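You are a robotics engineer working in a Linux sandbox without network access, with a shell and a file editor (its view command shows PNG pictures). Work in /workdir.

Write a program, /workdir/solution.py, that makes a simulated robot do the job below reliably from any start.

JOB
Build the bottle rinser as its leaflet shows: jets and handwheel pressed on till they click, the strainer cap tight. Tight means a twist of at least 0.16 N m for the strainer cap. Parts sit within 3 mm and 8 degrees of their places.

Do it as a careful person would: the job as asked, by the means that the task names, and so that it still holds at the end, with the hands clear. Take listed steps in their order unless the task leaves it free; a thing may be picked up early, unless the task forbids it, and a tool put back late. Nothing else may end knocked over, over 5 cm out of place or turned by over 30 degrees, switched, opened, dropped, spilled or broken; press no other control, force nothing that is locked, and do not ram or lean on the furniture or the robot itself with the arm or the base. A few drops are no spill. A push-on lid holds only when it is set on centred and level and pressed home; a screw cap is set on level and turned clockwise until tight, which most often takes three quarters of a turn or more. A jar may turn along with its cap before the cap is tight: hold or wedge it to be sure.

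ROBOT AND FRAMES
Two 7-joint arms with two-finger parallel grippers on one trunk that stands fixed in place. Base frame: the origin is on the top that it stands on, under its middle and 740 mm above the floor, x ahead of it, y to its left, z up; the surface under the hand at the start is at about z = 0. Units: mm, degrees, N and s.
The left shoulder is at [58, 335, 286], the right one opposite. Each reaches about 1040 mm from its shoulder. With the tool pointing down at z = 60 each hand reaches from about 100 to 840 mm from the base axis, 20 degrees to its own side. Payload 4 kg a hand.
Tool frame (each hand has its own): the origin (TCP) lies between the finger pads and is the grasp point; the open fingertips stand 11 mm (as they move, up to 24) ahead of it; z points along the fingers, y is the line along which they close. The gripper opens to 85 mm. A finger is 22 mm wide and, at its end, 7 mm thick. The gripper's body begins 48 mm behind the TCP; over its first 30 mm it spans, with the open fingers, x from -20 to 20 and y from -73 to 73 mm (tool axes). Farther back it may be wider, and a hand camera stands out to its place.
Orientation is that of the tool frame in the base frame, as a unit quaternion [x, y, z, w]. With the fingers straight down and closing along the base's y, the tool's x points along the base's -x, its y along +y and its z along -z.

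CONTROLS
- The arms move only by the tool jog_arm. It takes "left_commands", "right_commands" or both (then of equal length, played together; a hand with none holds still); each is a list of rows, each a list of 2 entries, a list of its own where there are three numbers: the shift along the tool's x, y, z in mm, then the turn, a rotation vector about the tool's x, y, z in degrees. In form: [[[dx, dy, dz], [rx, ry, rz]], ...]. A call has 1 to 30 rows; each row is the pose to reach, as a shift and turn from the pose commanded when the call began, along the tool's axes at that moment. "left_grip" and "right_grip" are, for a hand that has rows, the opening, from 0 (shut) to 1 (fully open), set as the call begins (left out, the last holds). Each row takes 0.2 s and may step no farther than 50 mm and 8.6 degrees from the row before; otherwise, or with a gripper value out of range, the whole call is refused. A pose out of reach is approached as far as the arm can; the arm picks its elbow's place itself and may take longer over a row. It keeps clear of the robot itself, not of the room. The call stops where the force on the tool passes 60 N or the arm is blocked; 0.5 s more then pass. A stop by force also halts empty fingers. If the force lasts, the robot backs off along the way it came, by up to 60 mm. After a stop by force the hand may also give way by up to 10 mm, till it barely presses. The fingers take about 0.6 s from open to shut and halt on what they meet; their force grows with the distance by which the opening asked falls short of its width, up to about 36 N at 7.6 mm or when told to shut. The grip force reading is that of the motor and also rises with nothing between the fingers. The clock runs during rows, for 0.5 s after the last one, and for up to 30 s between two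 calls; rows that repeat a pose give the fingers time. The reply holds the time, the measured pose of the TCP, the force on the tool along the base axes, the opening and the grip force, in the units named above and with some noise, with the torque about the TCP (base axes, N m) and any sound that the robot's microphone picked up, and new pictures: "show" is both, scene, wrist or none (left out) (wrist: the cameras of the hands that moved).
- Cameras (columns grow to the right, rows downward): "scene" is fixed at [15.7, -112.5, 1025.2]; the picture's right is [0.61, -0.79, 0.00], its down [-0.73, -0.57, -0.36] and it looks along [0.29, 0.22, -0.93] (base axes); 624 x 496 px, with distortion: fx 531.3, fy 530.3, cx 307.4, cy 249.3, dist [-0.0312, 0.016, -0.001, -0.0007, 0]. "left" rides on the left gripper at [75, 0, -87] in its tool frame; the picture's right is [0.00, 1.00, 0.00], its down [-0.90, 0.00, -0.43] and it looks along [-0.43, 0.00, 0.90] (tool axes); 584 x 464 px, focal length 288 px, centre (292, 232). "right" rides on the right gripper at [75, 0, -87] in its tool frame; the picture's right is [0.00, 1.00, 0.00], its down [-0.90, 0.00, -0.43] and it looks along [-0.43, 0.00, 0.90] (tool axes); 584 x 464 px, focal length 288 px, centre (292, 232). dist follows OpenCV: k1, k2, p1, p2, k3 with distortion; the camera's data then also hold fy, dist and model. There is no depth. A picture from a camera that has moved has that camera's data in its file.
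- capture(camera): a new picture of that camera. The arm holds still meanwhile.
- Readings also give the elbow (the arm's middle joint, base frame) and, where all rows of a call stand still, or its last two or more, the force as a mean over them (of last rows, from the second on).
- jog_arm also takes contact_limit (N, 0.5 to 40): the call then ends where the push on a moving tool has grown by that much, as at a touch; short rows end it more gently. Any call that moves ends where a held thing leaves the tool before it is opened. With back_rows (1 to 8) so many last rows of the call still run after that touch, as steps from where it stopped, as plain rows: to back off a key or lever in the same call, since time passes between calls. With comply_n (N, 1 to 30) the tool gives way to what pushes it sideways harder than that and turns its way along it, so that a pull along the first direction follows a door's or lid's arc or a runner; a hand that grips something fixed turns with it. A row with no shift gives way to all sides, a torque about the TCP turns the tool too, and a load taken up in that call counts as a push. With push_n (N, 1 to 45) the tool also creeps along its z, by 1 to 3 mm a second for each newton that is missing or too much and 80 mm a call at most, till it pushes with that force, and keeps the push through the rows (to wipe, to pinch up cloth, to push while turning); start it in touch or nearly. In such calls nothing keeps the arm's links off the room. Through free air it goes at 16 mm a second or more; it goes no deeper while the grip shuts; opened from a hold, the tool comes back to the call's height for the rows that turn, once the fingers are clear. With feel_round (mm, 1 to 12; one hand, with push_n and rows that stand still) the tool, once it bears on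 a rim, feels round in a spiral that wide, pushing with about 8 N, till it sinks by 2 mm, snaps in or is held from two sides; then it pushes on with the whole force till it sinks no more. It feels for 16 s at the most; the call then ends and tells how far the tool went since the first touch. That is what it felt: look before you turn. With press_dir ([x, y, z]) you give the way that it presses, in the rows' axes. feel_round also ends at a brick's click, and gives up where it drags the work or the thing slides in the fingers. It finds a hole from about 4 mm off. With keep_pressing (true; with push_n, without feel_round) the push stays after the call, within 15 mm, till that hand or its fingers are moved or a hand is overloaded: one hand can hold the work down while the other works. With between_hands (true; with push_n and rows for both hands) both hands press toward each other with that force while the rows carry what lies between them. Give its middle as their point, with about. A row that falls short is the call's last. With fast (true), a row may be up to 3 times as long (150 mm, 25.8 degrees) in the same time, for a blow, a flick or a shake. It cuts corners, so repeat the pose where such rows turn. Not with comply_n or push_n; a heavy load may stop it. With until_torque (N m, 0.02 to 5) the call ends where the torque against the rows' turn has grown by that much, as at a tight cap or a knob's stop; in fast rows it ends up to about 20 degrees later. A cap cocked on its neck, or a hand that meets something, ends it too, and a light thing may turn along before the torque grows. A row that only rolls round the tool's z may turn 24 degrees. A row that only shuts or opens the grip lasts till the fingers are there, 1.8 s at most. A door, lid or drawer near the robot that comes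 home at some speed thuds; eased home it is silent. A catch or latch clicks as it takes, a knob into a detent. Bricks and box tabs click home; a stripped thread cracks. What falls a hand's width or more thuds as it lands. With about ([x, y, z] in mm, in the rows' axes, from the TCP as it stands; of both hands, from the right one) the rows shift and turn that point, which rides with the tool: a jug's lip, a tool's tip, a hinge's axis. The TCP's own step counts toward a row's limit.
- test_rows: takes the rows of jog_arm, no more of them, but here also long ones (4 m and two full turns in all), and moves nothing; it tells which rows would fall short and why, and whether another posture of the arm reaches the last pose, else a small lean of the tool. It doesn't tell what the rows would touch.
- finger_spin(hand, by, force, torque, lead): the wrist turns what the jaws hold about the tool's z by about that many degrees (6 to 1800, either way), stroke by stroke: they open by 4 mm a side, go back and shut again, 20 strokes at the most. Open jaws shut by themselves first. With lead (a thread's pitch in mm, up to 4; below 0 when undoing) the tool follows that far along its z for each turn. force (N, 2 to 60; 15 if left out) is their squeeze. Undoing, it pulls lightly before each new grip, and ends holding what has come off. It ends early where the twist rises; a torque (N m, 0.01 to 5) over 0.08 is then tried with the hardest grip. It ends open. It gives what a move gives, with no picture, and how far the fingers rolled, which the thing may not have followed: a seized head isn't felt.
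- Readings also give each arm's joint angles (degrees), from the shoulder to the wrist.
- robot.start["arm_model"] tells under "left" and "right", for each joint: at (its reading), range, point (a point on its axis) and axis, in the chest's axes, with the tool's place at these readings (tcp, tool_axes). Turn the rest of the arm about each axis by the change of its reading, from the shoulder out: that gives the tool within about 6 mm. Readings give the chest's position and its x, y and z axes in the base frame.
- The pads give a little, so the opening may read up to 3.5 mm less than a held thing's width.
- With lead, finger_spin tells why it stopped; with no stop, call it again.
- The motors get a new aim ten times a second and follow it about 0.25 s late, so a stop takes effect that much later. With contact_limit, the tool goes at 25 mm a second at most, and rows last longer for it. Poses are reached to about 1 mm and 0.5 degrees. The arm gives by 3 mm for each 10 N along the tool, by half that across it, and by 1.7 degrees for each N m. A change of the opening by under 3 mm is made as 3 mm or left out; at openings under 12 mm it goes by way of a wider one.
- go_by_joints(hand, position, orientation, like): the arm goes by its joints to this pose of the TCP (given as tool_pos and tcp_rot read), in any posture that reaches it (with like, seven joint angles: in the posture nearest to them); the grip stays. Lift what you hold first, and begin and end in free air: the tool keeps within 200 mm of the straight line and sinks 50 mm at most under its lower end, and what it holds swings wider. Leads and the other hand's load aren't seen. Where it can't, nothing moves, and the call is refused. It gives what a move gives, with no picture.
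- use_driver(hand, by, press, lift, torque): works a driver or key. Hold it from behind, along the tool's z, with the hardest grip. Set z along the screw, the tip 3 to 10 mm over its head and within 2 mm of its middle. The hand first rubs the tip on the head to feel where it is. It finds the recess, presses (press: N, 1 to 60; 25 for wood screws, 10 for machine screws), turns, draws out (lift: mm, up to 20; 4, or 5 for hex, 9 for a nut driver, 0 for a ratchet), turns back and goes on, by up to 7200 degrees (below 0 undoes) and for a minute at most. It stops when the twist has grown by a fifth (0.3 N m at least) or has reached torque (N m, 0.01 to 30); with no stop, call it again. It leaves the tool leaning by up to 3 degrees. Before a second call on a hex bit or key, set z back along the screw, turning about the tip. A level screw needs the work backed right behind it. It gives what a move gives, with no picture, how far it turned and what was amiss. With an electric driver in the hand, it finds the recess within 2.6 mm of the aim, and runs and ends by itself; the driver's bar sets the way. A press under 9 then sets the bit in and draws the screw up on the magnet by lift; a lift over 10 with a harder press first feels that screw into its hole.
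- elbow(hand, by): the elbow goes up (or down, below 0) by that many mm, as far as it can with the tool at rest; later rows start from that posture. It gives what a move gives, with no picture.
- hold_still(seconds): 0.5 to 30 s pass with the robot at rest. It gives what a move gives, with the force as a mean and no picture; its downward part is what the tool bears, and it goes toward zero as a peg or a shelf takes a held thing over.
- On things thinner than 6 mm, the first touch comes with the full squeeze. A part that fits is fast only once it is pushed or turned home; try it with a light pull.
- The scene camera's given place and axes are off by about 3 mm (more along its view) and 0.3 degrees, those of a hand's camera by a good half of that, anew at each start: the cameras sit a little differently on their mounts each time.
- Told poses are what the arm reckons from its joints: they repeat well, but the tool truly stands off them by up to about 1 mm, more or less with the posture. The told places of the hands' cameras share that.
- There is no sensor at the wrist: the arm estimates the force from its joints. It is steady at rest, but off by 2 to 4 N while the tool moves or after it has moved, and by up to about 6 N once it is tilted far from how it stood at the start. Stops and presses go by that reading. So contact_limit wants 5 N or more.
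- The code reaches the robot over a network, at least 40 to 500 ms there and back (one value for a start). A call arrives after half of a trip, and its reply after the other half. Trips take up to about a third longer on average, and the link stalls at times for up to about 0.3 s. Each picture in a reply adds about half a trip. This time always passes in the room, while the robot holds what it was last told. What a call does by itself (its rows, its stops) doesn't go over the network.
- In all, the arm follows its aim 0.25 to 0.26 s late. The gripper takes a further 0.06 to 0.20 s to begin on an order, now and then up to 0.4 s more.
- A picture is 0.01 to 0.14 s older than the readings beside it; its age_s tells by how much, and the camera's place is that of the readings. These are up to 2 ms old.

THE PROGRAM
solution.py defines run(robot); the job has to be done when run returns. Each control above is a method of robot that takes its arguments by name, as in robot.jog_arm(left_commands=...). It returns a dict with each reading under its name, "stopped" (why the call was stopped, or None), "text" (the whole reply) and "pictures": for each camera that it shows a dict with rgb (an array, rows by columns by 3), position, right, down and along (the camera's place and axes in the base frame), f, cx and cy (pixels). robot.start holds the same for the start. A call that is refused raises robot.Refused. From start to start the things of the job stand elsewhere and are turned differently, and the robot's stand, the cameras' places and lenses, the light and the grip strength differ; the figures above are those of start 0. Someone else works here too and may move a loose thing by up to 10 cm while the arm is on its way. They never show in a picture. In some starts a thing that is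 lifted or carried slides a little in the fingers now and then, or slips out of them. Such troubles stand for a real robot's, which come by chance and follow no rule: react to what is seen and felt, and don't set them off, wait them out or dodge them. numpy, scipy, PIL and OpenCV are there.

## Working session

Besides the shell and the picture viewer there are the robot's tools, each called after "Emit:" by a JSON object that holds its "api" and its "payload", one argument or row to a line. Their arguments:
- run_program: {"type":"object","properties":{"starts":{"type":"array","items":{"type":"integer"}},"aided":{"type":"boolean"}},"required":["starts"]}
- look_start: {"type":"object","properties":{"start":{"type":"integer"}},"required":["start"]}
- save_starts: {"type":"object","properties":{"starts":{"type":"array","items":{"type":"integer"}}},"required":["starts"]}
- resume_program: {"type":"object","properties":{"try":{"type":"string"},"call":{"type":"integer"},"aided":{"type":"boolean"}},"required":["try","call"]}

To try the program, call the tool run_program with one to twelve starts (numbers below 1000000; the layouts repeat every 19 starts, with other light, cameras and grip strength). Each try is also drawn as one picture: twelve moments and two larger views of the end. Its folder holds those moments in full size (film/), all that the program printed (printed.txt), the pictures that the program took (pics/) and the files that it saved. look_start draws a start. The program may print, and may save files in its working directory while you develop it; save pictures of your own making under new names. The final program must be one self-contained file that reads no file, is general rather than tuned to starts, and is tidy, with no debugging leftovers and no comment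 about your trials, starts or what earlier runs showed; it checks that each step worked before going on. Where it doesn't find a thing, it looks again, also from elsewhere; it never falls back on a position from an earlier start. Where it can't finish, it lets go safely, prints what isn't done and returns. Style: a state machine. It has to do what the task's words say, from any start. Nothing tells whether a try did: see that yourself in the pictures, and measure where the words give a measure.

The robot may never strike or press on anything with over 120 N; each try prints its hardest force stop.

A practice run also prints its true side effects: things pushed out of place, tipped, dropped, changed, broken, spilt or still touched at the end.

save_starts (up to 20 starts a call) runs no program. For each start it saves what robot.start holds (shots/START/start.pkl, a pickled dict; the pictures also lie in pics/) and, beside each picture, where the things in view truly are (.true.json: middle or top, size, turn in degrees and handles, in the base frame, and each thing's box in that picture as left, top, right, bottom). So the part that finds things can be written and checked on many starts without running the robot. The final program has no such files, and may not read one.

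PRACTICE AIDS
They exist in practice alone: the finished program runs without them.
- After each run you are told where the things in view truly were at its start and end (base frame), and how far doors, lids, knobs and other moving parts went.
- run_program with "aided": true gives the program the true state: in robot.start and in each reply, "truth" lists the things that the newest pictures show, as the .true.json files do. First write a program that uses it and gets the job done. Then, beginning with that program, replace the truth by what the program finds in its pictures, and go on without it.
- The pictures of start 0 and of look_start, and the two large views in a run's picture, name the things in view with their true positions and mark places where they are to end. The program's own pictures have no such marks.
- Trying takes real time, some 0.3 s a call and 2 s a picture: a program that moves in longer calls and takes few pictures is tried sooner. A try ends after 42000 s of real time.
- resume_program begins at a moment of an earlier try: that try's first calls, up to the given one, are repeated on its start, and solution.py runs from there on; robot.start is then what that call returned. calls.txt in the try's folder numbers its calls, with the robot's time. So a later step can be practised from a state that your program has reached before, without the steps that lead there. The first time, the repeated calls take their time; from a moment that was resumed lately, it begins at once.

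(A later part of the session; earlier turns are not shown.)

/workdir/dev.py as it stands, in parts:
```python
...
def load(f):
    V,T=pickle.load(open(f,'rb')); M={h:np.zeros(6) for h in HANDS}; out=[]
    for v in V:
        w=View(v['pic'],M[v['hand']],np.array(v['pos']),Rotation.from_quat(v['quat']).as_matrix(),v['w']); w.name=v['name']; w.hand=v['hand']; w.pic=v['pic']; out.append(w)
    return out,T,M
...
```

```bash
cd /workdir && cat src/e_plan.py
```

```text
# ---------------------------------------------------------------- planning

# width, shut: the part's width where it is gripped, and the opening asked to hold it.
# band, heights, contact: the stretch of its axis that has this width, places to grip, and the wanted length of contact.
# mouth, entered, home: the level of its foot over the plate when on its seat's rim, when let go, and when fitted.
Spec = namedtuple("Spec", "width shut band heights contact mouth entered home")
SPECS = {"strainer": Spec(17.6, 14.0, (1, 33), (19, 24, 28), 10, 22.4, 8.0, 3.0),
         "cap": Spec(34.6, 28.0, (1, 26), (13, 18), 15, 22.4, 19.0, 12.5),
         "handwheel": Spec(35.6, 28.0, (10, 22), (16,), 11, 19.7, 14.0, 10.0),
         "seal": Spec(34.0, 32.3, (0.5, 8.5), (4.5,), 7, 12.4, 11.0, 0.0),
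         "cone": Spec(52.0, 48.0, (12.5, 28), (20,), 13, 12.4, 9.0, 9.0),
         "jet": Spec(13.6, 0.0, (17, 74), (32, 44, 52, 60), 20, 12.4, 6.0, 3.0)}
RELEASE = 9.0
SPINS = turn(UP, np.arange(0.0, 360.0, 10.0))
BOOM = np.linspace((30, 0, 100, 45), (-130, 0, 780, 55), 14)

Choice = namedtuple("Choice", "cost index pos rot q")
Grasp = namedtuple("Grasp", "cost part pos rot q opening direct")


class Trouble(Exception):
    """Something didn't go as planned."""


def shell(boxes, step):
    """Points on the faces of boxes."""
    points = []
    for low, high in boxes:
        lines = [np.linspace(a, b, int(np.ceil((b - a) / step)) + 1) for a, b in zip(low, high)]
        grid = np.stack(np.meshgrid(*lines), -1).reshape(-1, 3)
        points.append(grid[(np.isclose(grid, low) | np.isclose(grid, high)).any(1)])
    return np.concatenate(points)


@functools.lru_cache(maxsize=None)
def gripper(width, opened):
    """Points (tool frame) on the fingers and on the rest of the hand, as it opens from one width to another."""
    boxes = finger_boxes(width, opened)
    fingers = [0, 1, 5, 6]
    return shell(boxes[fingers], 3.5), shell(np.concatenate([np.delete(boxes, fingers, 0), WRIST_BOXES]), 8.0)


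@functools.lru_cache(maxsize=None)
def holds(kind):
    """Ways to hold a part, in groups of one pitch and height: its axes, its feet (tool frame) and their costs."""
    spec, groups = SPECS[kind], []
    tip = finger_reach(spec.width)
    spots = np.array([(x, 0, tip - depth) for x in (0, -3, 3, -5.5, 5.5, -7.5, 7.5)
                      for depth in (0.8, 1.6, 2.4, 3.5, 5, 6.5, 8, 10, 13, 17)])
    line = np.arange(spec.band[0] + 0.25, spec.band[1], 0.5)
    for pitch in range(-100, 101, 10):
        rot = tool_axes(0.0, pitch).T
        for height in spec.heights:
            feet = spots - height * rot[:, 2]
            x, _, z = np.moveaxis(feet[:, None] + line[:, None] * rot[:, 2], 2, 0)
            inside = np.minimum(11 - np.abs(x), np.minimum(tip - z, z - tip + 37))
            length = 0.5 * (inside > 0).sum(1)
            cost = (4 * np.maximum(0, 1 - length / spec.contact) + 0.3 * np.maximum(0, min(6, spec.contact / 2) - inside.max(1))
                    + 0.03 * np.abs(spots[:, 0]) + (pitch / 50) ** 2 + 0.005 * abs(pitch) + 0.5 * (pitch < -20))
            good = length > 0.5 * spec.contact
            groups.append((rot, feet[good], cost[good]))
    return groups


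def spun(thing, rot):
    """The tool's axes, over all spins about a part's axis, when the part has the given axes in the tool's frame."""
    return frame(thing.axis, UP) @ SPINS @ rot.T


def way_in(rot):
    """The direction, as near to upward as can be, from which open fingers come down over a part."""
    return unit(UP - rot[2, 1] * rot[:, 1])


class Planner:
    """Plans for one arm, clear of the terrain, of the camera's boom and of the other arm."""

    # For the fingers and for the rest of the hand: the least height over the terrain, and the cost of coming
    # within each radius of it. Within the first radius, that height may be missed by GRAZE at the most.
    GRAZE = 2.0
    MARGINS = ((1.4, ((0, 6.0), (2, 3.0), (4, 1.0), (8, 0.4))), (4.0, ((6, 6.0), (10, 1.5), (16, 0.5))))

    def __init__(self, arm, other, terrain, floor, firm=None):
        """The hand travels above the level floor. firm is what it must not touch, if less than the whole terrain."""
        self.arm, self.chain, self.terrain, self.floor, self.firm = arm, arm.chain, terrain, floor, firm or terrain
        self.obstacles = np.concatenate([BOOM, other.chain.balls(other.q)[0], other.column()])

    def crowding(self, body, pos, rot):
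        """The cost of the hand's nearness to things, for a batch of poses; endless where it meets firm ones."""
        cost = np.zeros(len(pos))
        for points, (least, grades) in zip(body, self.MARGINS):
            world = pos[:, None] + points @ rot.transpose(0, 2, 1)
            cells, level = Terrain.cells(world), world[..., 2] - least
            cost[(level + self.GRAZE < self.firm.widened(grades[0][0])[cells]).any(1)] = np.inf
            for radius, price in grades:
                cost += price * (level < self.terrain.widened(radius)[cells]).any(1)
            cost += np.minimum(3 * np.maximum(0, (self.terrain.heights[cells] - level).max(1)), 10)
        return cost

    def room(self, q):
        """How far the arm's links keep from everything, for a batch of postures."""
        balls = self.chain.balls(q)
        links = balls[:, :Chain.LINKS]
        over = (links[..., 2] - links[..., 3] - self.terrain.height(links, 44)).min(1)
        apart = np.linalg.norm(balls[:, :, None, :3] - self.obstacles[:, :3], axis=3)
        return np.minimum(over, (apart - balls[..., 3:] - self.obstacles[:, 3]).min((1, 2)))

    def posture(self, pos, rot):
        """The best posture for a pose and its cost, which is endless if there is none."""
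        q = self.chain.postures(pos, rot)
        if not len(q):
            return None, np.inf
        room, margin, places = self.room(q), self.chain.margin(q), self.chain.forward(q)[0]
        cost = (np.maximum(0, 680 - places[:, 3, 2]) / 300 + (np.maximum(0, 16 - margin) / 9) ** 2
                + np.maximum(0, 50 - room) / 30 + 0.6 * (q[:, 5] < 0) + 0.6 * (q[:, 1] < -10)
                + np.abs(q[:, [0, 2, 4]]).sum(1) / 700 + np.abs(q - self.arm.q).max(1) / 500)
        behind_boom = ((places[:, :6, 0] < 130) & (self.arm.side * places[:, :6, 1] < 130)).any(1)
        cost[(room < 8) | (margin < 3) | behind_boom | (np.abs(q[:, 0]) > 120)] = np.inf
        for shunned in self.arm.shunned:
            cost[np.abs(q - shunned).max(1) < 25] = np.inf
        return q[cost.argmin()], cost.min()

    def choose(self, pos, rot, prior, body, further=None):
        """The cheapest of many tool poses, or None. further(index, posture) gives a cost that is slow to reckon."""
        order = np.argsort(prior)
        best, queue = Choice(np.inf, *[None] * 4), []
        for start in range(0, len(order), 24):
            batch = order[start:start + 24]
            for cost, index in zip(prior[batch] + self.crowding(body, pos[batch], rot[batch]), batch):
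                heapq.heappush(queue, (cost, index))
            floor = prior[order[start + 24]] if start + 24 < len(order) else np.inf
            while queue and queue[0][0] <= floor and queue[0][0] < best.cost - 0.5:
                cost, index = heapq.heappop(queue)
                q, strain = self.posture(pos[index], rot[index])
                cost += strain
                if further and cost < best.cost:
                    cost += further(index, q)
                if cost < best.cost:
                    best = Choice(cost, index, pos[index], rot[index], q)
            if floor >= best.cost - 0.5:
                break
        return best if best.cost < np.inf else None

    def lift(self, points, pos, rot, least, way=UP):
        """How far from a pose, along a way, points of the tool's frame stand well clear of the terrain."""
        lifts = np.arange(least, 180.0, 4.0)
        return lifts[np.argmax(self.clears(points, pos + lifts[:, None] * way, rot[None], 6, 13))]

    def shifted(self, q, pos, rot, rounds=6):
        """The posture that the arm comes to on a short way from q to a pose, or None if it can't."""
        q, miss = self.chain.follow(q, pos, rot, rounds)
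        return q[0] if miss[0] < 1 and self.chain.margin(q)[0] > 1 and self.room(q)[0] > 0 else None

    def vantage(self, point, depth, side, hint):
        """A pose, turned about like the hint, from which the hand's camera shows a point well."""
        pitches = np.repeat((-50, -35, -20, 0, 15, 30, 45), 24)
        rot = tool_axes(np.tile(np.arange(0.0, 360.0, 15.0), 7), pitches)
        pos = point - rot @ (49 - 0.3 * depth, side, depth)
        prior = angle(rot[..., 1], hint[:, 1]) / 120 + ((pitches - 8) / 30) ** 2
        width = int(self.arm.width)
        points = np.concatenate(gripper(width, width))
        return self.choose(pos, rot, prior, gripper(width, width),
                           lambda i, q: 0.0 if self.clears(points, pos[[i]], rot[[i]], 10, 16)[0] else np.inf)

    def placing(self, held, goals):
        """A pose that brings a held part to one of the goals, given with their costs; index tells which."""
        width = SPECS[held.kind].width
        rot = np.concatenate([spun(goal, frame(held.axis)) for goal, _ in goals])
        pos = np.repeat([goal.pos for goal, _ in goals], len(SPINS), 0) - rot @ held.pos
        prior = np.repeat([cost for _, cost in goals], len(SPINS)) + 3 * np.abs(rot[:, 2, 1]) + 0.5 * (1 + rot[:, 2, 2])
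        usable = np.flatnonzero((rot[:, 2, 2] < 0.2) & (np.abs(rot[:, 2, 1]) < 0.5))
        pos, rot = pos[usable], rot[usable]
        best = self.choose(pos, rot, prior[usable], gripper(width, width + RELEASE),
                           lambda i, q: np.inf if self.shifted(q, pos[i] + 70 * UP, rot[i]) is None else 0.0)
        return best and best._replace(index=usable[best.index] // len(SPINS))

    def upright(self, point, width, opened):
        """A pose, fingers down, with the fingertips at a point."""
        rot = SPINS @ tool_axes(0.0)
        pos = np.tile(point + finger_reach(width) * UP, (len(rot), 1))
        return self.choose(pos, rot, np.zeros(len(rot)), gripper(width, opened))

    def grips(self, part, opening, noise):
        """Tool poses at which the fingertips go round a part, each with its cost and with how the part is then held."""
        options, tip = [], finger_reach(SPECS[part.kind].width)
        corners = np.array([(x, y * (opening / 2 + 7.5), tip) for x in (-11, 11) for y in (-1, 1)])
        for axes, feet, costs in holds(part.kind):
            rots = spun(part, axes)
            for rot in rots[(rots[:, 2, 2] < -0.25) & (np.abs(rots[:, 2, 1]) < 0.8)]:
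                places = part.pos - feet @ rot.T
                world = places[:, None] + corners @ rot.T
                free = np.flatnonzero((world[..., 2] > self.firm.height(world)).all(1))
                lean = (angle(rot[:, 2], -UP) / 50) ** 2 + abs(rot[2, 1]) + noise()
                low = world[..., 2].min(1) < self.firm.height(world).max(1) + 1.4
                options += [(places[i], rot, costs[i] + lean, Thing(part.kind, feet[i], axes))
                            for i in free[np.argsort((costs + low)[free])[:3]]]
        return options

    def grasp(self, part, goals, direct, noise):
        """The best grasp of a part from which it can be brought to one of the goals, or None."""
        width, found, placings = SPECS[part.kind].width, [], {}
        for gap, price in ((9.0, 0.0), (5.0, 0.8), (2.5, 2.5)):
            options = self.grips(part, width + 2 * gap, noise)
            if not options:
                continue
            pos, rot, prior, helds = (np.array(column) for column in zip(*options))
            if found and found[-1].cost < price + prior.min() + 1.5:
                break
            body = gripper(width, width + 2 * gap)

            def further(i, q):
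                path = pos[i] + np.array([8.0, 18.0, 30.0, 60.0])[:, None] * way_in(rot[i])
                if self.shifted(q, path[-1], rot[i]) is None:
                    return np.inf
                key = (*np.round(helds[i].axis, 2), *np.round(helds[i].pos / 4))
                if key not in placings:
                    placings[key] = self.placing(helds[i], goals)
                swept = self.crowding(body, path, np.tile(rot[i], (len(path), 1, 1))).max()
                return 0.3 * swept + (placings[key].cost if placings[key] else np.inf)

            best = self.choose(pos, rot, prior + price, body, further)
            if best:
                found.append(Grasp(best.cost, part, best.pos, best.rot, best.q, width + 2 * gap, direct))
        return min(found, key=lambda grasp: grasp.cost, default=None)

    def clears(self, points, pos, rot, radius, height):
        world = pos[:, None] + points @ rot.transpose(0, 2, 1)
        return (world[..., 2] > np.maximum(self.terrain.height(world, radius), self.floor) + height).all(1)

    def leg_cost(self, points, start, end):
        """What a move by the joints costs beyond its length: endless if it would meet something or stray."""
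        q = np.linspace(start, end, int(np.abs(end - start).max() / 2.5) + 3)
        places, _, rot = self.chain.forward(q)
        pos = places[:, 7]
        if (segment_distance(pos, pos[0], pos[-1]).max() > 170 or pos[:, 2].min() < min(pos[0, 2], pos[-1, 2]) - 35
                or self.room(q)[1:].min() < 0 or not self.clears(points, pos, rot, 4, 4)[1:].all()):
            return np.inf
        gone = np.abs(q - start).max(1)
        midway = np.minimum(gone, gone[-1] - gone) > 7
        return 0.0 if self.clears(points, pos[midway], rot[midway], 18, 16).all() else 150.0

    def route(self, points, goal, banned):
        """Postures by which the arm can go from where it is to a goal posture, or None."""
        start = self.chain.follow(self.arm.q, self.arm.pos, self.arm.rot)[0][0]
        nodes = [start, goal]
        ends = self.chain.forward(nodes)[0][:, 7]
        for share in (0.0, 0.25, 0.5, 0.75, 1.0):
            q = start + share * (goal - start)
            rot = self.chain.forward(q)[2][0]
            level = ends[0] + share * (ends[1] - ends[0])
            level[2] = max(level[2], 130.0 * (0 < share < 1))
            nodes += [self.shifted(q, level + lift * UP, rot, 12) for lift in (40, 100, 190)]
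        rest = self.posture(self.arm.rest, tool_axes(90.0 * self.arm.side))[0]
        nodes += [] if rest is None else [np.append(rest[:6], roll) for roll in (start[6], goal[6])]
        nodes = [node for node in nodes if node is not None]
        queue, reached = [(0.0, (0,), True)], set()
        while queue:
            cost, path, checked = heapq.heappop(queue)
            if path[-1] in reached or cost == np.inf:
                continue
            if not checked:
                leg = nodes[path[-2]], nodes[path[-1]]
                if not any(np.abs(np.subtract(leg, other)).max() < 3 for other in banned):
                    heapq.heappush(queue, (cost + self.leg_cost(points, *leg), path, True))
                continue
            if path[-1] == 1:
                return [nodes[index] for index in path]
            reached.add(path[-1])
            for index, node in enumerate(nodes):
                heapq.heappush(queue, (cost + 15 + np.abs(node - nodes[path[-1]]).max(), path + (index,), False))
        return None
```

```bash
cd /workdir && cat src/c_vision.py && cat devwrap.py && cat dev.py && cat lg
```

```text
# ---------------------------------------------------------------- seeing

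# Mixes of the logarithms of red, green and blue in which the edges of each kind show best.
PLAIN_MIX = np.array([(0.33, 0.33, 0.33), (0.3, 0.3, -0.6), (0.6, -0.6, 0.0)], np.float32)
MIXES = {"seal": np.array([(0.07, 0.07, 0.07), (-0.7, 0.0, 0.7), (0.0, 0.0, 0.0)], np.float32),
         "handwheel": np.array([(0.07, 0.07, 0.07), (0.8, -0.8, 0.0), (0.0, 0.0, 0.0)], np.float32),
         "board": np.array([(0.0, 0.0, 0.0), (0.4, 0.4, -0.8), (0.0, 0.0, 0.0)], np.float32)}


def sample(image, uv):
    uv = np.asarray(uv, np.float32)
    flat = uv.reshape(-1, uv.shape[-2], 2)
    values = cv2.remap(image, flat[..., 0], flat[..., 1], cv2.INTER_LINEAR, borderMode=cv2.BORDER_REPLICATE)
    return values.reshape(uv.shape[:-1] + image.shape[2:])


def square(size):
    return np.ones((size, size), np.uint8)


class View:
    """One picture of a hand's camera.

    mount is that camera's shared correction (shift and turn); balls (x, y, z, radius) stand for the robot's body.
    """

    def __init__(self, picture, mount, tool_pos, tool_rot, width, balls=()):
        rgb = np.asarray(picture["rgb"], np.float32)[..., :3]
        self.log = cv2.GaussianBlur(np.log(rgb + 12.0), (0, 0), 0.7)
        self.size = np.array(rgb.shape[1::-1])
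        self.f, self.principal = picture["f"], np.array([picture["cx"], picture["cy"]]) - 0.5
        self.told_pos = np.array(picture["position"], float)
        self.told_rot = Rotation.from_matrix(np.stack([picture[k] for k in ("right", "down", "along")], 1)).as_matrix()
        self.mount, self.tool_pos, self.tool_rot = mount, tool_pos, tool_rot
        self.boxes = finger_boxes(width)
        self.cache = {}
        self.refresh()
        self.free_depth = np.full(rgb.shape[:2], 5000, np.uint16)
        for ball in sorted(balls, key=lambda ball: -(ball[:3] - self.pos) @ self.rot[:, 2]):
            ray = ball[:3] - self.pos
            rim = ball[:3] + ball[3] * heading(np.arange(0.0, 360.0, 30.0)) @ frame(unit(ray)).T
            if ((rim - self.pos) @ self.rot[:, 2]).min() > 20:
                cv2.fillConvexPoly(self.free_depth, self.project(rim).astype(np.int32), int(np.linalg.norm(ray)))

    def refresh(self):
        self.pos = self.told_pos + self.told_rot @ self.mount[:3]
        self.rot = self.told_rot @ Rotation.from_rotvec(self.mount[3:]).as_matrix()

    def project(self, points):
        local = (points - self.pos) @ self.rot
        return self.principal + self.f * local[..., :2] / np.maximum(local[..., 2:], 1e-3)

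    def rays(self, uv):
        flat = (np.asarray(uv, float) - self.principal) / self.f
        return np.concatenate([flat, np.ones_like(flat[..., :1])], -1) @ self.rot.T

    def on_level(self, uv, z):
        """Where pixels' rays meet a level; far away for those that don't."""
        rays = self.rays(uv)
        return self.pos + rays * ((self.pos[2] - z) / np.maximum(-rays[..., 2:], 1e-3))

    def shows(self, points, margin=2.0):
        """Which points lie in the picture and not behind the gripper or the robot's body."""
        uv = self.project(points)
        col, row = uv.clip(0, self.size - 1).astype(int).T
        eye = (self.pos - self.tool_pos) @ self.tool_rot
        slope = 1.0 / ((points - self.pos) @ self.tool_rot + 1e-9)[:, None]
        low, high = (self.boxes[:, 0] - margin - eye) * slope, (self.boxes[:, 1] + margin - eye) * slope
        enter, leave = np.minimum(low, high).max(2), np.maximum(low, high).min(2)
        hidden = ((enter < leave) & (enter < 1) & (leave > 0)).any(1)
        hidden |= self.free_depth[row, col] < np.linalg.norm(points - self.pos, axis=1)
        return ~hidden & (uv > 2).all(1) & (uv < self.size - 3).all(1)

    def colour(self, name):
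        """A map, from 0 to 1, of where the picture has a colour."""
        if name not in self.cache:
            red, green, blue = np.moveaxis(self.log, 2, 0)
            light = self.log.mean(2)
            tint = np.maximum(np.abs(red - green) * 1.3, np.abs((red + green) / 2 - blue))
            usual = np.percentile(light[::8, ::8], 70)
            lead = {"blue": lambda: blue - red - 0.45,
                    "red": lambda: np.minimum(red - green - 0.5, 0.6 * (red - green) - (green - blue) - 0.1),
                    "orange": lambda: np.minimum(red - green - 0.33, green - blue - 0.3 * (red - green)),
                    "yellow": lambda: np.minimum(green - blue - 0.42, 0.36 - (red - green)),
                    "dark": lambda: usual - 0.45 - light,
                    "plain": lambda: np.minimum(np.minimum(usual - 0.2 - light, 0.5 - tint),
                                                0.2 - cv2.morphologyEx(light, cv2.MORPH_GRADIENT, square(3))),
                    "pale": lambda: np.minimum(0.5 - tint, light - cv2.erode(light, square(11)) - 0.25),
                    "dim": lambda: cv2.dilate(light, square(25)) - light - 0.2,
                    "grey": lambda: np.minimum(0.55 - tint, usual + 0.2 - light),
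                    "white": lambda: np.minimum(0.5 - tint, light - usual + 0.7)}[name]()
            self.cache[name] = np.clip(0.5 + lead / 0.2, 0, 1).astype(np.float32)
        return self.cache[name]

    def grain(self, kind):
        """The edges' directions as doubled angles, in vectors whose length tends to 1 for a clear edge."""
        key = "grain", kind in MIXES and kind
        if key not in self.cache:
            mixed = self.log @ MIXES.get(kind, PLAIN_MIX).T
            du, dv = (cv2.Sobel(mixed, cv2.CV_32F, *order, scale=0.125) for order in ((1, 0), (0, 1)))
            uu, vv, uv = (du * du).sum(2), (dv * dv).sum(2), (du * dv).sum(2)
            self.cache[key] = np.dstack([uu - vv, 2 * uv]) / (uu + vv + 0.03 ** 2)[..., None]
        return self.cache[key]

    def trace(self, thing, others=(), margin=2.0):
        """A thing's edges in the picture (points, pixels, normals, weights), and the share of them that shows."""
        points, tangents, weights = thing.outline(self.pos)[:3]
        keep = self.shows(points, margin)
        for other in others:
            keep &= ~other.hides(points, self.pos)
        points, tangents = points[keep], tangents[keep]
        uv = self.project(points)
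        normals = unit(self.project(points + 0.1 * tangents) - uv)[:, ::-1] * (1, -1)
        return points, uv, normals, weights[keep], weights[keep].sum() / max(weights.sum(), 1e-6)

    def edges(self, kind, uv, normals, reach):
        """Seeks an edge along each normal: its distance in pixels, and how clear it is."""
        steps = np.arange(-reach - 1.0, reach + 1.1, 0.5)
        lines = uv[:, None] + steps[:, None] * normals[:, None]
        across = normals[:, None, ::-1] * (1, -1)
        profile = sum(sample(self.log, lines + shift * across) for shift in (-1, 0, 1)) / 3
        profile = profile @ MIXES.get(kind, PLAIN_MIX).T
        slope = np.linalg.norm(profile[:, 2:] - profile[:, :-2], axis=2)
        before, here, after = slope[:, :-2], slope[:, 1:-1], slope[:, 2:]
        merit = ((here >= before) & (here > after)) * np.sqrt(here) * np.exp(-0.8 * (steps[2:-2] / reach) ** 2)
        rows, best = np.arange(len(uv)), merit.argmax(1)
        before, here, after = before[rows, best], here[rows, best], after[rows, best]
        offset = steps[2:-2][best] + 0.25 * (before - after) / np.minimum(before - 2 * here + after, -1e-6)
        found = merit[rows, best] > 0
        return offset * found, found * here ** 2 / (here ** 2 + 0.03 ** 2)


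def fit(thing, views, slack, reaches=(4, 3, 2, 2, 1.5), axes=np.eye(3), others=(), margin=2.0, calibrate=False):
    """Moves a thing till its edges lie on those of the pictures.

    slack is how far it may be expected to shift along and turn about the given axes (mm, degrees).
    With calibrate, the mount of the pictures' camera is corrected as well.
    """
    thing = thing.shifted(0.0)
    scale = np.array([1, 1, 1] + [np.pi / 180] * 3)
    prior = 1.0 / np.concatenate([np.array(slack) * scale, np.array([2, 2, 3, 0.25, 0.25, 0.25]) * scale]) ** 2
    count = 12 if calibrate else 6
    moved = np.zeros(12)
    for reach in reaches:
        rows, misses, trust = [], [], []
        for view in views:
            points, uv, normals, weights, _ = view.trace(thing, others, margin)
            if len(points) < 8:
                continue
            offset, clear = view.edges(thing.kind, uv, normals, reach)
            local = (points - view.pos) @ view.rot
            lean = -np.sum(normals * local[:, :2], 1, keepdims=True) / local[:, 2:]
            pull = np.hstack([normals, lean]) * view.f / local[:, 2:]
            world = pull @ view.rot.T
            rows.append(np.hstack([world @ axes, np.cross(points - thing.centre, world) @ axes,
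                                   -pull, -np.cross(local, pull)])[:, :count])
            misses.append(offset)
            trust.append(weights * clear)
        if not rows:
            break
        rows, misses, trust = map(np.concatenate, (rows, misses, trust))
        if calibrate:
            moved[6:] = views[0].mount
        step = np.zeros(count)
        for spread in (reach, reach / 2, reach / 3):
            weighted = rows.T * trust / (1 + ((misses - rows @ step) / spread) ** 2) ** 2
            step = np.linalg.solve(weighted @ rows + np.diag(prior[:count]),
                                   weighted @ misses - (prior * moved)[:count])
        moved[:count] += step
        spin = Rotation.from_rotvec(axes @ step[3:6]).as_matrix()
        centre = thing.centre
        thing.pos, thing.rot = centre + axes @ step[:3] + spin @ (thing.pos - centre), spin @ thing.rot
        if calibrate:
            views[0].mount += step[6:]
            for view in views:
                view.refresh()
    return thing


# ================================================================ DEV WRAPPER (not part of the final program)
import pickle, time, traceback, sys
_KN={'cup seal':'seal','neck cone':'cone','mesh strainer':'strainer','spray jet':'jet','strainer cap':'cap','valve handwheel':'handwheel'}
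np.set_printoptions(precision=1,suppress=True,linewidth=200)
_LOG=[]; _S=dict(n=0,truth=[],t=0,file=None)
def _log(*a):
    line=' '.join(str(x) for x in a); _LOG.append(line)
    if _S['file']: _S['file'].write('%4d %6.1f %s\n'%(_S['n'],_S['t'],line)); _S['file'].flush()
def _err(th):
    tt=[t for t in _S['truth'] if _KN.get(t['name'])==th.kind]
    if not tt: return ''
    t=min(tt,key=lambda t:np.linalg.norm(th.centre-t['centre']))
    return 'err %s tilt %d/%d'%(th.centre-t['centre'],round(angle(th.axis,UP)),t['tilt'])
class _Rec:
    def __init__(s,robot):
        s.robot=robot; s.start=robot.start; s.Refused=robot.Refused; s.calls=[]
    def __getattr__(s,name):
        def call(**k):
            _S['n']+=1
            try: r=getattr(s.robot,name)(**k)
            except s.Refused as e:
                s.calls.append((name,k,'REFUSED '+str(e))); _log('   REFUSED',name,str(e)[:200]); raise
            s.calls.append((name,k,{a:(b if a!='pictures' else {c:{x:y for x,y in p.items() if x!='rgb'} for c,p in b.items()}) for a,b in r.items()}))
            if r.get('truth') and name=='capture': _S['truth']=r['truth']
            _S['t']=r.get('t',_S['t'])
            if name!='capture':
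                h=k.get('hand') or ('left' if 'left_commands' in k else 'right')
                ex=[l[:110] for l in r['text'].split('\n') if not l.startswith(('left_','right_','chest','t:','left joints','right joints','hardest','stops so'))]
                o={a:(round(b,2) if isinstance(b,float) else b) for a,b in k.items() if a not in('hand','like','position','orientation','press_dir') and not a.endswith('commands')}
                _log('     ',name[:3],h[0],o or '',r[h+'_tool_pos'],'F',r[h+'_ft_force'],'w',r[h+'_gripper_width'],ex or '')
            return r
        return call
def _wrap(owner,name,after):
    get=(lambda:owner[name]) if isinstance(owner,dict) else (lambda:getattr(owner,name))
    f=get()
    def g(*a,**k):
        t0=time.process_time(); r=f(*a,**k); after(r,time.process_time()-t0,*a); return r
    if isinstance(owner,dict): owner[name]=g
    else: setattr(owner,name,g)
def _state(name):
    f=getattr(Job,name)
    def g(s):
        _log(name.upper(),s.arm.name,s.step and s.step.kind,s.step and s.step.place)
        _S.setdefault('count',{}); _S['count'][name]=_S['count'].get(name,0)+1
        if _S.get('hook'): _S['hook'](s,name)
        try: return f(s)
        except Trouble as e:
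            _log('!! TROUBLE',e); raise
    setattr(Job,name,g)
for _st in State:
    if _st is not State.DONE: _state(_st.name.lower())
_wrap(Job,'plan_grasp',lambda g,dt,s:_log('   part',s.part.centre,'%.2f'%s.part.score,_err(s.part),'setbacks',s.part.setbacks,'| grasp',g and ('%.1f'%g.cost,g.direct,g.opening,'lean %d'%angle(g.rot[:,2],-UP),str(g.part.seen_from(g.pos,g.rot).pos)),'%.1fs'%dt))
_wrap(globals(),'held_pose',lambda h,dt,old,v,*a:_log('   held',h.pos,'pitch %.1f'%np.degrees(np.arctan2(h.axis[0],-h.axis[2])),'d',h.pos-old.pos,'%.1f'%angle(h.axis,old.axis),'score %.2f'%h.score,_err(h.moved(v.tool_pos,v.tool_rot)),'%.1fs'%dt))
_wrap(globals(),'seated_pose',lambda p,dt,home,*a:_log('   seated',p.pos-home.pos,'tilt %.1f'%angle(p.axis,UP),'score %.2f'%p.score,_err(p),'%.1fs'%dt))
_wrap(Job,'locate_base',lambda ok,dt,s,*a:_log('   base',ok,s.base.pos,'yaw %.2f'%np.degrees(np.arctan2(s.base.rot[1,0],s.base.rot[0,0])),'score %.2f'%s.base.score))
_wrap(Job,'calibrate',lambda v,dt,s:_log('   calibrated',len(v),s.arm.mount[:3],np.degrees(s.arm.mount[3:]).round(2).tolist(),s.base.pos))
_wrap(Bench,'update',lambda r,dt,b,*a:_log('   update',{k:b.lacking(k) for k in COUNTS if b.lacking(k)},'%.1fs'%dt,*([(p.kind[:4],p.centre.round().astype(int).tolist(),round(p.score,2)) for p in b.loose] if len(a)<2 else [])))
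def run(robot):
    rec=_Rec(robot); _S['file']=open('log.txt','w'); t0=time.time()
    try: Job(rec).run()
    except Exception:
        _log(traceback.format_exc()); print(traceback.format_exc()[-900:])
    finally:
        pickle.dump(({k:v for k,v in robot.start.items() if k!='pictures'},rec.calls),open('calls.pkl','wb'))
        print('calls',_S['n'],'t',_S['t'],'real %d cpu %d'%(time.time()-t0,time.process_time()),_S.get('count'))
import pickle,time,glob,json,sys
from tools import *
import os
for f in sorted(glob.glob('/workdir/src/*.py')): exec(compile(open(f).read(),f,'exec'))
np.set_printoptions(precision=2,suppress=True,linewidth=170)
def load(f):
    V,T=pickle.load(open(f,'rb')); M={h:np.zeros(6) for h in HANDS}; out=[]
    for v in V:
        w=View(v['pic'],M[v['hand']],np.array(v['pos']),Rotation.from_quat(v['quat']).as_matrix(),v['w']); w.name=v['name']; w.hand=v['hand']; w.pic=v['pic']; out.append(w)
    return out,T,M
KN={'cup seal':'seal','neck cone':'cone','mesh strainer':'strainer','spray jet':'jet','strainer cap':'cap','valve handwheel':'handwheel'}
def draw(view,things,box=None,s=4,half=None,margin=2.0,gamma=0.8):
    im=(255*(bgr(view.pic)/255.)**gamma).astype(np.uint8)
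    if half:
        c=view.project(things[0].centre); box=(int(c[0])-half,int(c[1])-half,int(c[0])+half,int(c[1])+half)
    if box is None: box=(0,0,im.shape[1],im.shape[0])
    M=np.array([[s,0,-box[0]*s+(s-1)/2],[0,s,-box[1]*s+(s-1)/2]],float)
    im=cv2.warpAffine(im,M,((box[2]-box[0])*s,(box[3]-box[1])*s),flags=cv2.INTER_CUBIC)
    for t in things:
        for u in view.trace(t,margin=margin)[1]:
            p=M@np.r_[u,1]; cv2.circle(im,(int(p[0]*8),int(p[1]*8)),8 if s>1 else 4,(255,0,255) if t.kind!='handwheel' else (0,255,0),-1,cv2.LINE_AA,3)
    return im
def ringfit(pairs,kind,place,r,z,shape,reach=1.5,free=(1,1,1,1)):
    # pairs: (view,thing); returns refined x,y,z,r of one edge circle
    x=np.array([place[0],place[1],place[2]+z,r],float)
    for it in range(5):
        A=[];b=[];w=[]
        for v,t in pairs:
            ring0,sp=Lathe.circle(r,z,1.5)
            vis=shape.visible(ring0,(v.pos-t.pos)@t.rot-place)
            P=t.at(x[:3]+x[3]*sp); k=vis&v.shows(P)
            if k.sum()<4: continue
            P=P[k]; sp=sp[k]; uv=v.project(P)
            n=unit(v.project(P+0.1*np.cross(UP,sp)@t.rot.T)-uv)[:,::-1]*(1,-1)
            off,cl=v.edges(kind,uv,n,reach)
            J=[np.sum((v.project(P+0.01*d@t.rot.T)-uv)*n,1)*100 for d in (np.eye(3)[0],np.eye(3)[1],UP,sp)]
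            A.append(np.stack(J,1)*free); b.append(off); w.append(cl)
        if not A: return None
        A,b,w=map(np.concatenate,(A,b,w)); ww=w/(1+(b/0.8)**2)**2
        x+=np.linalg.solve(A.T*ww@A+np.eye(4)*0.5,A.T*ww@b)
    return x.round(2).tolist(), len(b), round(float(w.mean()),2), round(float(np.median(np.abs(b[w>0.3]))),2)
def calib(V,T):
    c=[t for t in T if t['name']=='rinser base'][0]['centre']
    for h in HANDS:
        b=fit(Thing('base',[c[0]-11,c[1],38],np.eye(3)),[v for v in V if v.hand==h and v.name=='base'],[20,20,3,.05,.05,5],(6,6,4,4,3,3,2,2,2,2),calibrate=True)
    for v in V: v.refresh()
    return b
class Run:
    """Recorded run: views by call number."""
    def __init__(s,name):
        s.dir=sorted(glob.glob(f'/workdir/runs/{name}*'))[0] if not os.path.isdir(name) else name
        s.start,s.calls=pickle.load(open(s.dir+'/calls.pkl','rb'))
        s.mount={h:np.zeros(6) for h in HANDS}
        files=sorted([f for f in glob.glob(s.dir+'/pics/*.png') if not os.path.basename(f).startswith('000_')],key=lambda f:int(os.path.basename(f).split('_')[0]))
        s.files=dict(zip([i+1 for i,c in enumerate(s.calls) if c[0]=='capture'],files))
        for l in open(s.dir+'/log.txt'):
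            m=re.search(r'^ *(\d+).*calibrated \d+ \[(.*?)\] \[(.*?)\]',l)
            if m:
                h=s.calls[int(m[1])-1][1]['camera']
                s.mount[h][:]=np.r_[np.array(m[2].replace(',',' ').split(),float),np.radians(np.array(m[3].split(','),float))]
    def reading(s,n):
        for i in range(n-1,-1,-1):
            r=s.calls[i][2]
            if isinstance(r,dict) and 'left_tool_pos' in r: return r
        return s.start
    def truth(s,n): return s.calls[n-1][2].get('truth',[])
    def view(s,n):
        name,k,r=s.calls[n-1]; assert name=='capture',name
        h=k['camera']; p=dict(r['pictures'][h]); p['rgb']=cv2.imread(s.files[n])[:,:,::-1]
        q=s.reading(n)
        C=np.stack([p[k] for k in('right','down','along')],1); rot=Rotation.from_matrix(C@np.array([[0,-0.9028,-0.43],[1,0,0],[0,-0.43,0.9028]]).T).as_matrix()
        v=View(p,s.mount[h],p['position']-rot@(75.05,0.2,-87.7),rot,q[h+'_gripper_width'])
        v.pic=p; v.hand=h; v.n=n
        return v
def heldthing(kind,pos,pitch): return Thing(kind,pos,frame(np.array([np.sin(np.radians(pitch)),0,-np.cos(np.radians(pitch))])))
class Stop(Exception): pass
class Replay:
    class Refused(Exception): pass
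    def __init__(s,run,until=10**9): s.run=run; s.start=run.start; s.n=0; s.until=until
    def __getattr__(s,name):
        def call(**k):
            if s.n>=s.until: raise Stop()
            nm,kk,r=s.run.calls[s.n]; s.n+=1
            if nm!=name: print('DIVERGED at',s.n,name,'recorded',nm); raise Stop()
            if isinstance(r,str): raise s.Refused(r)
            r=dict(r)
            if name=='capture':
                h=kk['camera']; r['pictures']={h:dict(r['pictures'][h],rgb=cv2.imread(s.run.files[s.n])[:,:,::-1])}
            return r
        return call
def replay(name,until):
    R=Run(name); J=Job(Replay(R,until))
    try: J.run()
    except Stop: pass
    return J,R
def topview(J,views=(),s=1):
    h=J.bench.terrain().heights
    im=cv2.applyColorMap(np.clip(h*2.5,0,255).astype(np.uint8),cv2.COLORMAP_TURBO)
    im[J.bench.barred]//=2
    return np.ascontiguousarray(im[::-1,::-1][100:500,100:800])
#!/bin/bash
# lg RUN from to : compact log;  B=1 brief (no jogs without stops, no base lines)
d=/workdir/runs/$1; [ -d $d ] || d=$(ls -d /workdir/runs/$1* | head -1)
awk -v a=${2:-0} -v b=${3:-99999} '$1>=a && $1<=b' $d/log.txt | grep -v "^ *[0-9]* *[0-9.]*       go_ [lr]  \[.*w [0-9.]* $" | sed -e "s/'contact_limit': /cl/; s/'[a-z]*_grip': /grip/; s/ (\(left\|right\) hand)//; s/the force on the tool changed by.*/touch/; s/the [a-z]* tool went since the first touch/went/; s/it sank and bears.*/sank/; s/the held thing left the tool.*/LEFT/; s/stopped in row/row/; s/   */ /g; s/^ //" | { if [ -n "$B" ]; then grep -v "jog [lr].* w [0-9.]* $" | grep -v " base True\| update {} [0-9.]*s$\| CHOOSE \| CARRY \| INSPECT \| RECOVER "; else cat; fi; } | cut -d' ' -f1,3- | cut -c1-${W:-170}
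```

```bash
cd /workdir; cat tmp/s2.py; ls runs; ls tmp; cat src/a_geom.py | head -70
```

```text
from dev import *
def events(run,pat):
    return [(int(l.split()[0]),l) for l in open(f'runs/{run}/log.txt') if re.search(pat,l)]
pairs=[];ims=[]
for run in ('012_start1','012_start7','012_start16','012_start2'):
    R=Run(run)
    ev=events(run,'PICK.*seal')[:4]
    for n,l in ev:
        line=[x for m,x in events(run,' part ') if m==n][0]
        if 'tilt 0/0' not in line: continue
        c=np.array(re.search(r'part \[(.*?)\]',line)[1].split(),float)
        ns=[k for k in R.files if k<=n][-2:]
        vs=[R.view(k) for k in ns]
        t=fit(Thing.about('seal',c,UP),vs,(2,2,1,.01,.01,.01))
        pairs+=[(v,t) for v in vs]
        if len(ims)<6: ims.append(draw(vs[0],[t],s=7,half=34,gamma=0.6))
cv2.imwrite('tmp/g1.png',np.vstack([np.hstack(ims[:3]),np.hstack(ims[3:6])]))
S=SHAPES['seal']; print(len(pairs))
Z=np.zeros(3)
for r,z in ((17.05,9),(16.7,0),(9,9),(9,0)):
    print(r,z,ringfit(pairs,'seal',Z,r,z,S,2.0,(0,0,1,1)))
002_start0
003_start0
004_start0
005_start1
005_start16
005_start7
006_start0
007_start0
008_start0
009_start0
010_start0
011_start0
012_start1
012_start16
012_start2
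012_start7
a.png
b.png
bench1.pkl
bench16.pkl
bench7.pkl
c.png
c1.py
c2.py
c3.py
c4.py
c5.py
c6.py
c7.py
d.png
furn1.pkl
furn16.pkl
furn7.pkl
g1.png
g1.py
h1.py
h2.py
h3.py
h4.py
h5.py
h6.py
k.py
mon.txt
p1.py
p2.py
p3.py
p4.py
p5.py
p6.py
plib.py
s1.py
s2.py
t1.py
t2.py
t3.py
t4.py
xlib.py
import enum
import functools
import heapq
import re
from collections import namedtuple

import cv2
import numpy as np
from scipy import ndimage
from scipy.spatial.transform import Rotation

UP = np.array([0.0, 0.0, 1.0])
HANDS = ("left", "right")
SIDE = {"left": 1.0, "right": -1.0}


# ---------------------------------------------------------------- geometry

def unit(v):
    v = np.asarray(v, float)
    return v / np.maximum(np.linalg.norm(v, axis=-1, keepdims=True), 1e-9)


def turn(axis, degrees):
    """Rotation matrices about a unit axis; both arguments may be batches."""
    vec = np.asarray(axis, float) * np.radians(degrees)[..., None]
    return Rotation.from_rotvec(vec.reshape(-1, 3)).as_matrix().reshape(vec.shape + (3,))


def heading(degrees):
    a = np.radians(degrees)
    return np.stack([np.cos(a), np.sin(a), np.zeros_like(a)], -1)


def angle(a, b):
    return np.degrees(np.arccos(np.clip(np.sum(unit(a) * unit(b), -1), -1, 1)))


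def frame(z, hint=(1.0, 0.0, 0.0)):
    """Axes (as columns) with the given z, and x as near to the hint as can be."""
    x = np.asarray(hint, float) - np.dot(hint, z) * z
    if np.linalg.norm(x) < 1e-6:
        x = np.cross(z, (0.3, 0.9, 0.1))
    x = unit(x)
    return np.stack([x, np.cross(z, x), z], 1)


def align(a, b):
    """The least rotation that takes direction a to direction b."""
    axis = np.cross(a, b)
    return turn(unit(axis) if np.linalg.norm(axis) > 1e-9 else frame(a)[:, 0], angle(a, b))


def tool_axes(yaw, pitch=0.0):
    """Fingers down, camera toward the heading yaw; pitch swings the fingers toward the camera's side."""
    return turn(UP, yaw) @ turn((0.0, -1.0, 0.0), pitch) @ np.diag([1.0, -1.0, -1.0])


def wrap(degrees):
    return (degrees + 180.0) % 360.0 - 180.0


def segment_distance(points, a, b):
    ab = b - a
    t = np.clip(np.sum((points - a) * ab, -1) / np.maximum(np.sum(ab * ab, -1), 1e-9), 0, 1)
    return np.linalg.norm(points - a - t[..., None] * ab, axis=-1)


# ---------------------------------------------------------------- arm kinematics
```

```bash
cd /workdir && grep -n "PICK.*cone" runs/012_start2/log.txt | head -3; W=200 ./lg 012_start2 $(grep "PICK.*cone" runs/012_start2/log.txt | head -1 | awk '{print $1, $1+34}'); python3 -c "
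import pickle
s,c=pickle.load(open('runs/012_start2/calls.pkl','rb'))
for i,(n,k,r) in enumerate(c):
    if isinstance(r,dict) and any(a.endswith('_grip') for a in k):
        h='left' if 'left_grip' in k else 'right'
        if k[h+'_grip']*85<r[h+'_gripper_width']-0.5 or abs(k[h+'_grip']*85-32.3)<.1: print(i+1,round(k[h+'_grip']*85,1),r[h+'_gripper_width'],r[h+'_grip_force'],end=' | ')
"
```

```text
474: 417  937.4 PICK left cone [ 43.1 -15.2]
506: 443  978.6 PICK left cone [-43.1 -15.2]
539: 470 1019.2 PICK left cone [43.1 71. ]
417 update {} 0.1s
417 PICK left cone [ 43.1 -15.2]
417 part [472.7 309.9 26.5] 0.92 err [0.7 0.9 0.5] tilt 0/0 setbacks 0 | grasp ('0.6', True, 70.0, 'lean 0', '[-0. -0. 34.3]') 0.9s
418 jog l {grip0.82} [428.4, 350.8, 113.6] F [0.8, -0.3, 0.0] w 70.3 
421 jog l {cl9} [472.9, 308.5, 55.6] F [0.8, 0.3, -0.4] w 70.3 
422 jog l {cl7} [472.7, 308.5, 46.6] F [2.0, 0.0, -1.4] w 70.3 
423 jog l {grip0.56} [472.5, 308.5, 46.6] F [1.7, -0.4, -1.2] w 52.1 
424 jog l {cl20} [473.2, 308.7, 58.6] F [0.0, -1.5, -3.4] w 52.1 
425 jog l [473.8, 308.5, 90.9] F [1.4, -0.2, -3.8] w 52.1 
426 held [ 0.5 0.2 34.2] pitch -0.9 d [-0.2 0.2 -0. ] 1.0 score 0.61 err [0.5 0.7 0.4] tilt 1/0 0.0s
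426 CARRY left cone [ 43.1 -15.2]
427 INSERT left cone [ 43.1 -15.2]
428 held [ 0.5 0.1 34.2] pitch -1.0 d [ 0.1 -0.1 -0. ] 0.2 score 0.50 err [ 0.1 0.6 -0. ] tilt 0/1 0.5s
428 base True [326.8 -0.5 37.8] yaw -0.15 score 0.77
429 jog l {cl9} [370.3, -17.3, 96.0] F [-0.6, -0.6, 0.0] w 52.1 
430 held [ 0.7 0.1 34.1] pitch -1.7 d [ 0.2 0. -0. ] 0.7 score 0.54 err [ 0.3 0.9 -0.1] tilt 1/1 0.0s
431 jog l {cl7} [370.0, -17.9, 88.4] F [1.0, 0.0, 0.4] w 52.1 
432 jog l {cl6} [370.1, -16.7, 81.4] F [1.6, -0.5, 3.2] w 52.1 
433 held [ 1. 0.1 34.1] pitch -3.1 d [ 0.3 -0. -0. ] 1.4 score 0.60 err [0.8 0.7 0.1] tilt 1/0 0.0s
434 jog l {grip0.72} [370.0, -16.7, 79.4] F [1.3, -2.3, 0.0] w 61.2 
435 jog l [370.1, -16.7, 112.0] F [0.2, -0.3, -3.4] w 61.2 
435 EXAMINE left cone [ 43.1 -15.2]
439 base True [327. -0.7 37.8] yaw -0.04 score 0.80
439 seated [-1. 0.9 0.7] tilt 1.7 score 0.56 err [0.4 0.6 0.5] tilt 2/0 0.1s
439 CHOOSE left cone [ 43.1 -15.2]
439 INSPECT left cone [-43.1 -15.2]
443 update {} 0.1s
443 PICK left cone [-43.1 -15.2]
443 part [430.9 173.5 26. ] 0.81 err [0.9 0.5 0. ] tilt 0/0 setbacks 0 | grasp ('0.6', True, 70.0, 'lean 0', '[ 0. -0. 34.3]') 0.8s
444 jog l {grip0.82} [412.0, 231.6, 112.4] F [-1.5, -2.3, -1.9] w 70.1 
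447 jog l {cl9} [430.7, 172.8, 53.9] F [1.7, -1.6, 0.2] w 70.1 
448 jog l {cl7} [430.5, 172.9, 46.9] F [0.0, -2.0, 0.3] w 70.1 
449 jog l {grip0.56} [430.8, 172.8, 47.3] F [-0.1, -2.1, 0.5] w 50.9 
450 jog l {cl20} [431.3, 172.8, 59.0] F [1.0, -1.9, -5.5] w 50.9 
451 jog l [431.3, 172.5, 91.2] F [1.8, 0.5, -2.4] w 50.9 
82 14.0 17.3 18.5 | 108 28.0 34.8 36.8 | 154 53.6 54.5 0.1 | 159 28.0 35.5 36.6 | 186 32.3 32.9 1.3 | 198 43.0 43.7 0.0 | 225 32.3 32.9 1.0 | 237 43.0 43.7 0.0 | 265 32.3 31.2 2.2 | 309 32.3 32.4 1.9 | 335 32.3 33.1 2.8 | 357 32.3 34.3 5.3 | 385 32.3 33.1 1.8 | 396 43.0 43.7 0.2 | 423 48.0 52.1 17.8 | 449 48.0 50.9 17.6 | 476 48.0 50.9 17.7 | 502 48.0 52.1 18.4 | 529 0.0 12.7 37.4 | 554 0.0 12.7 37.5 | 606 0.0 12.7 37.8 | 636 0.0 13.7 37.8 | 682 0.0 12.7 37.4 | 754 0.0 12.7 37.9 | 
```

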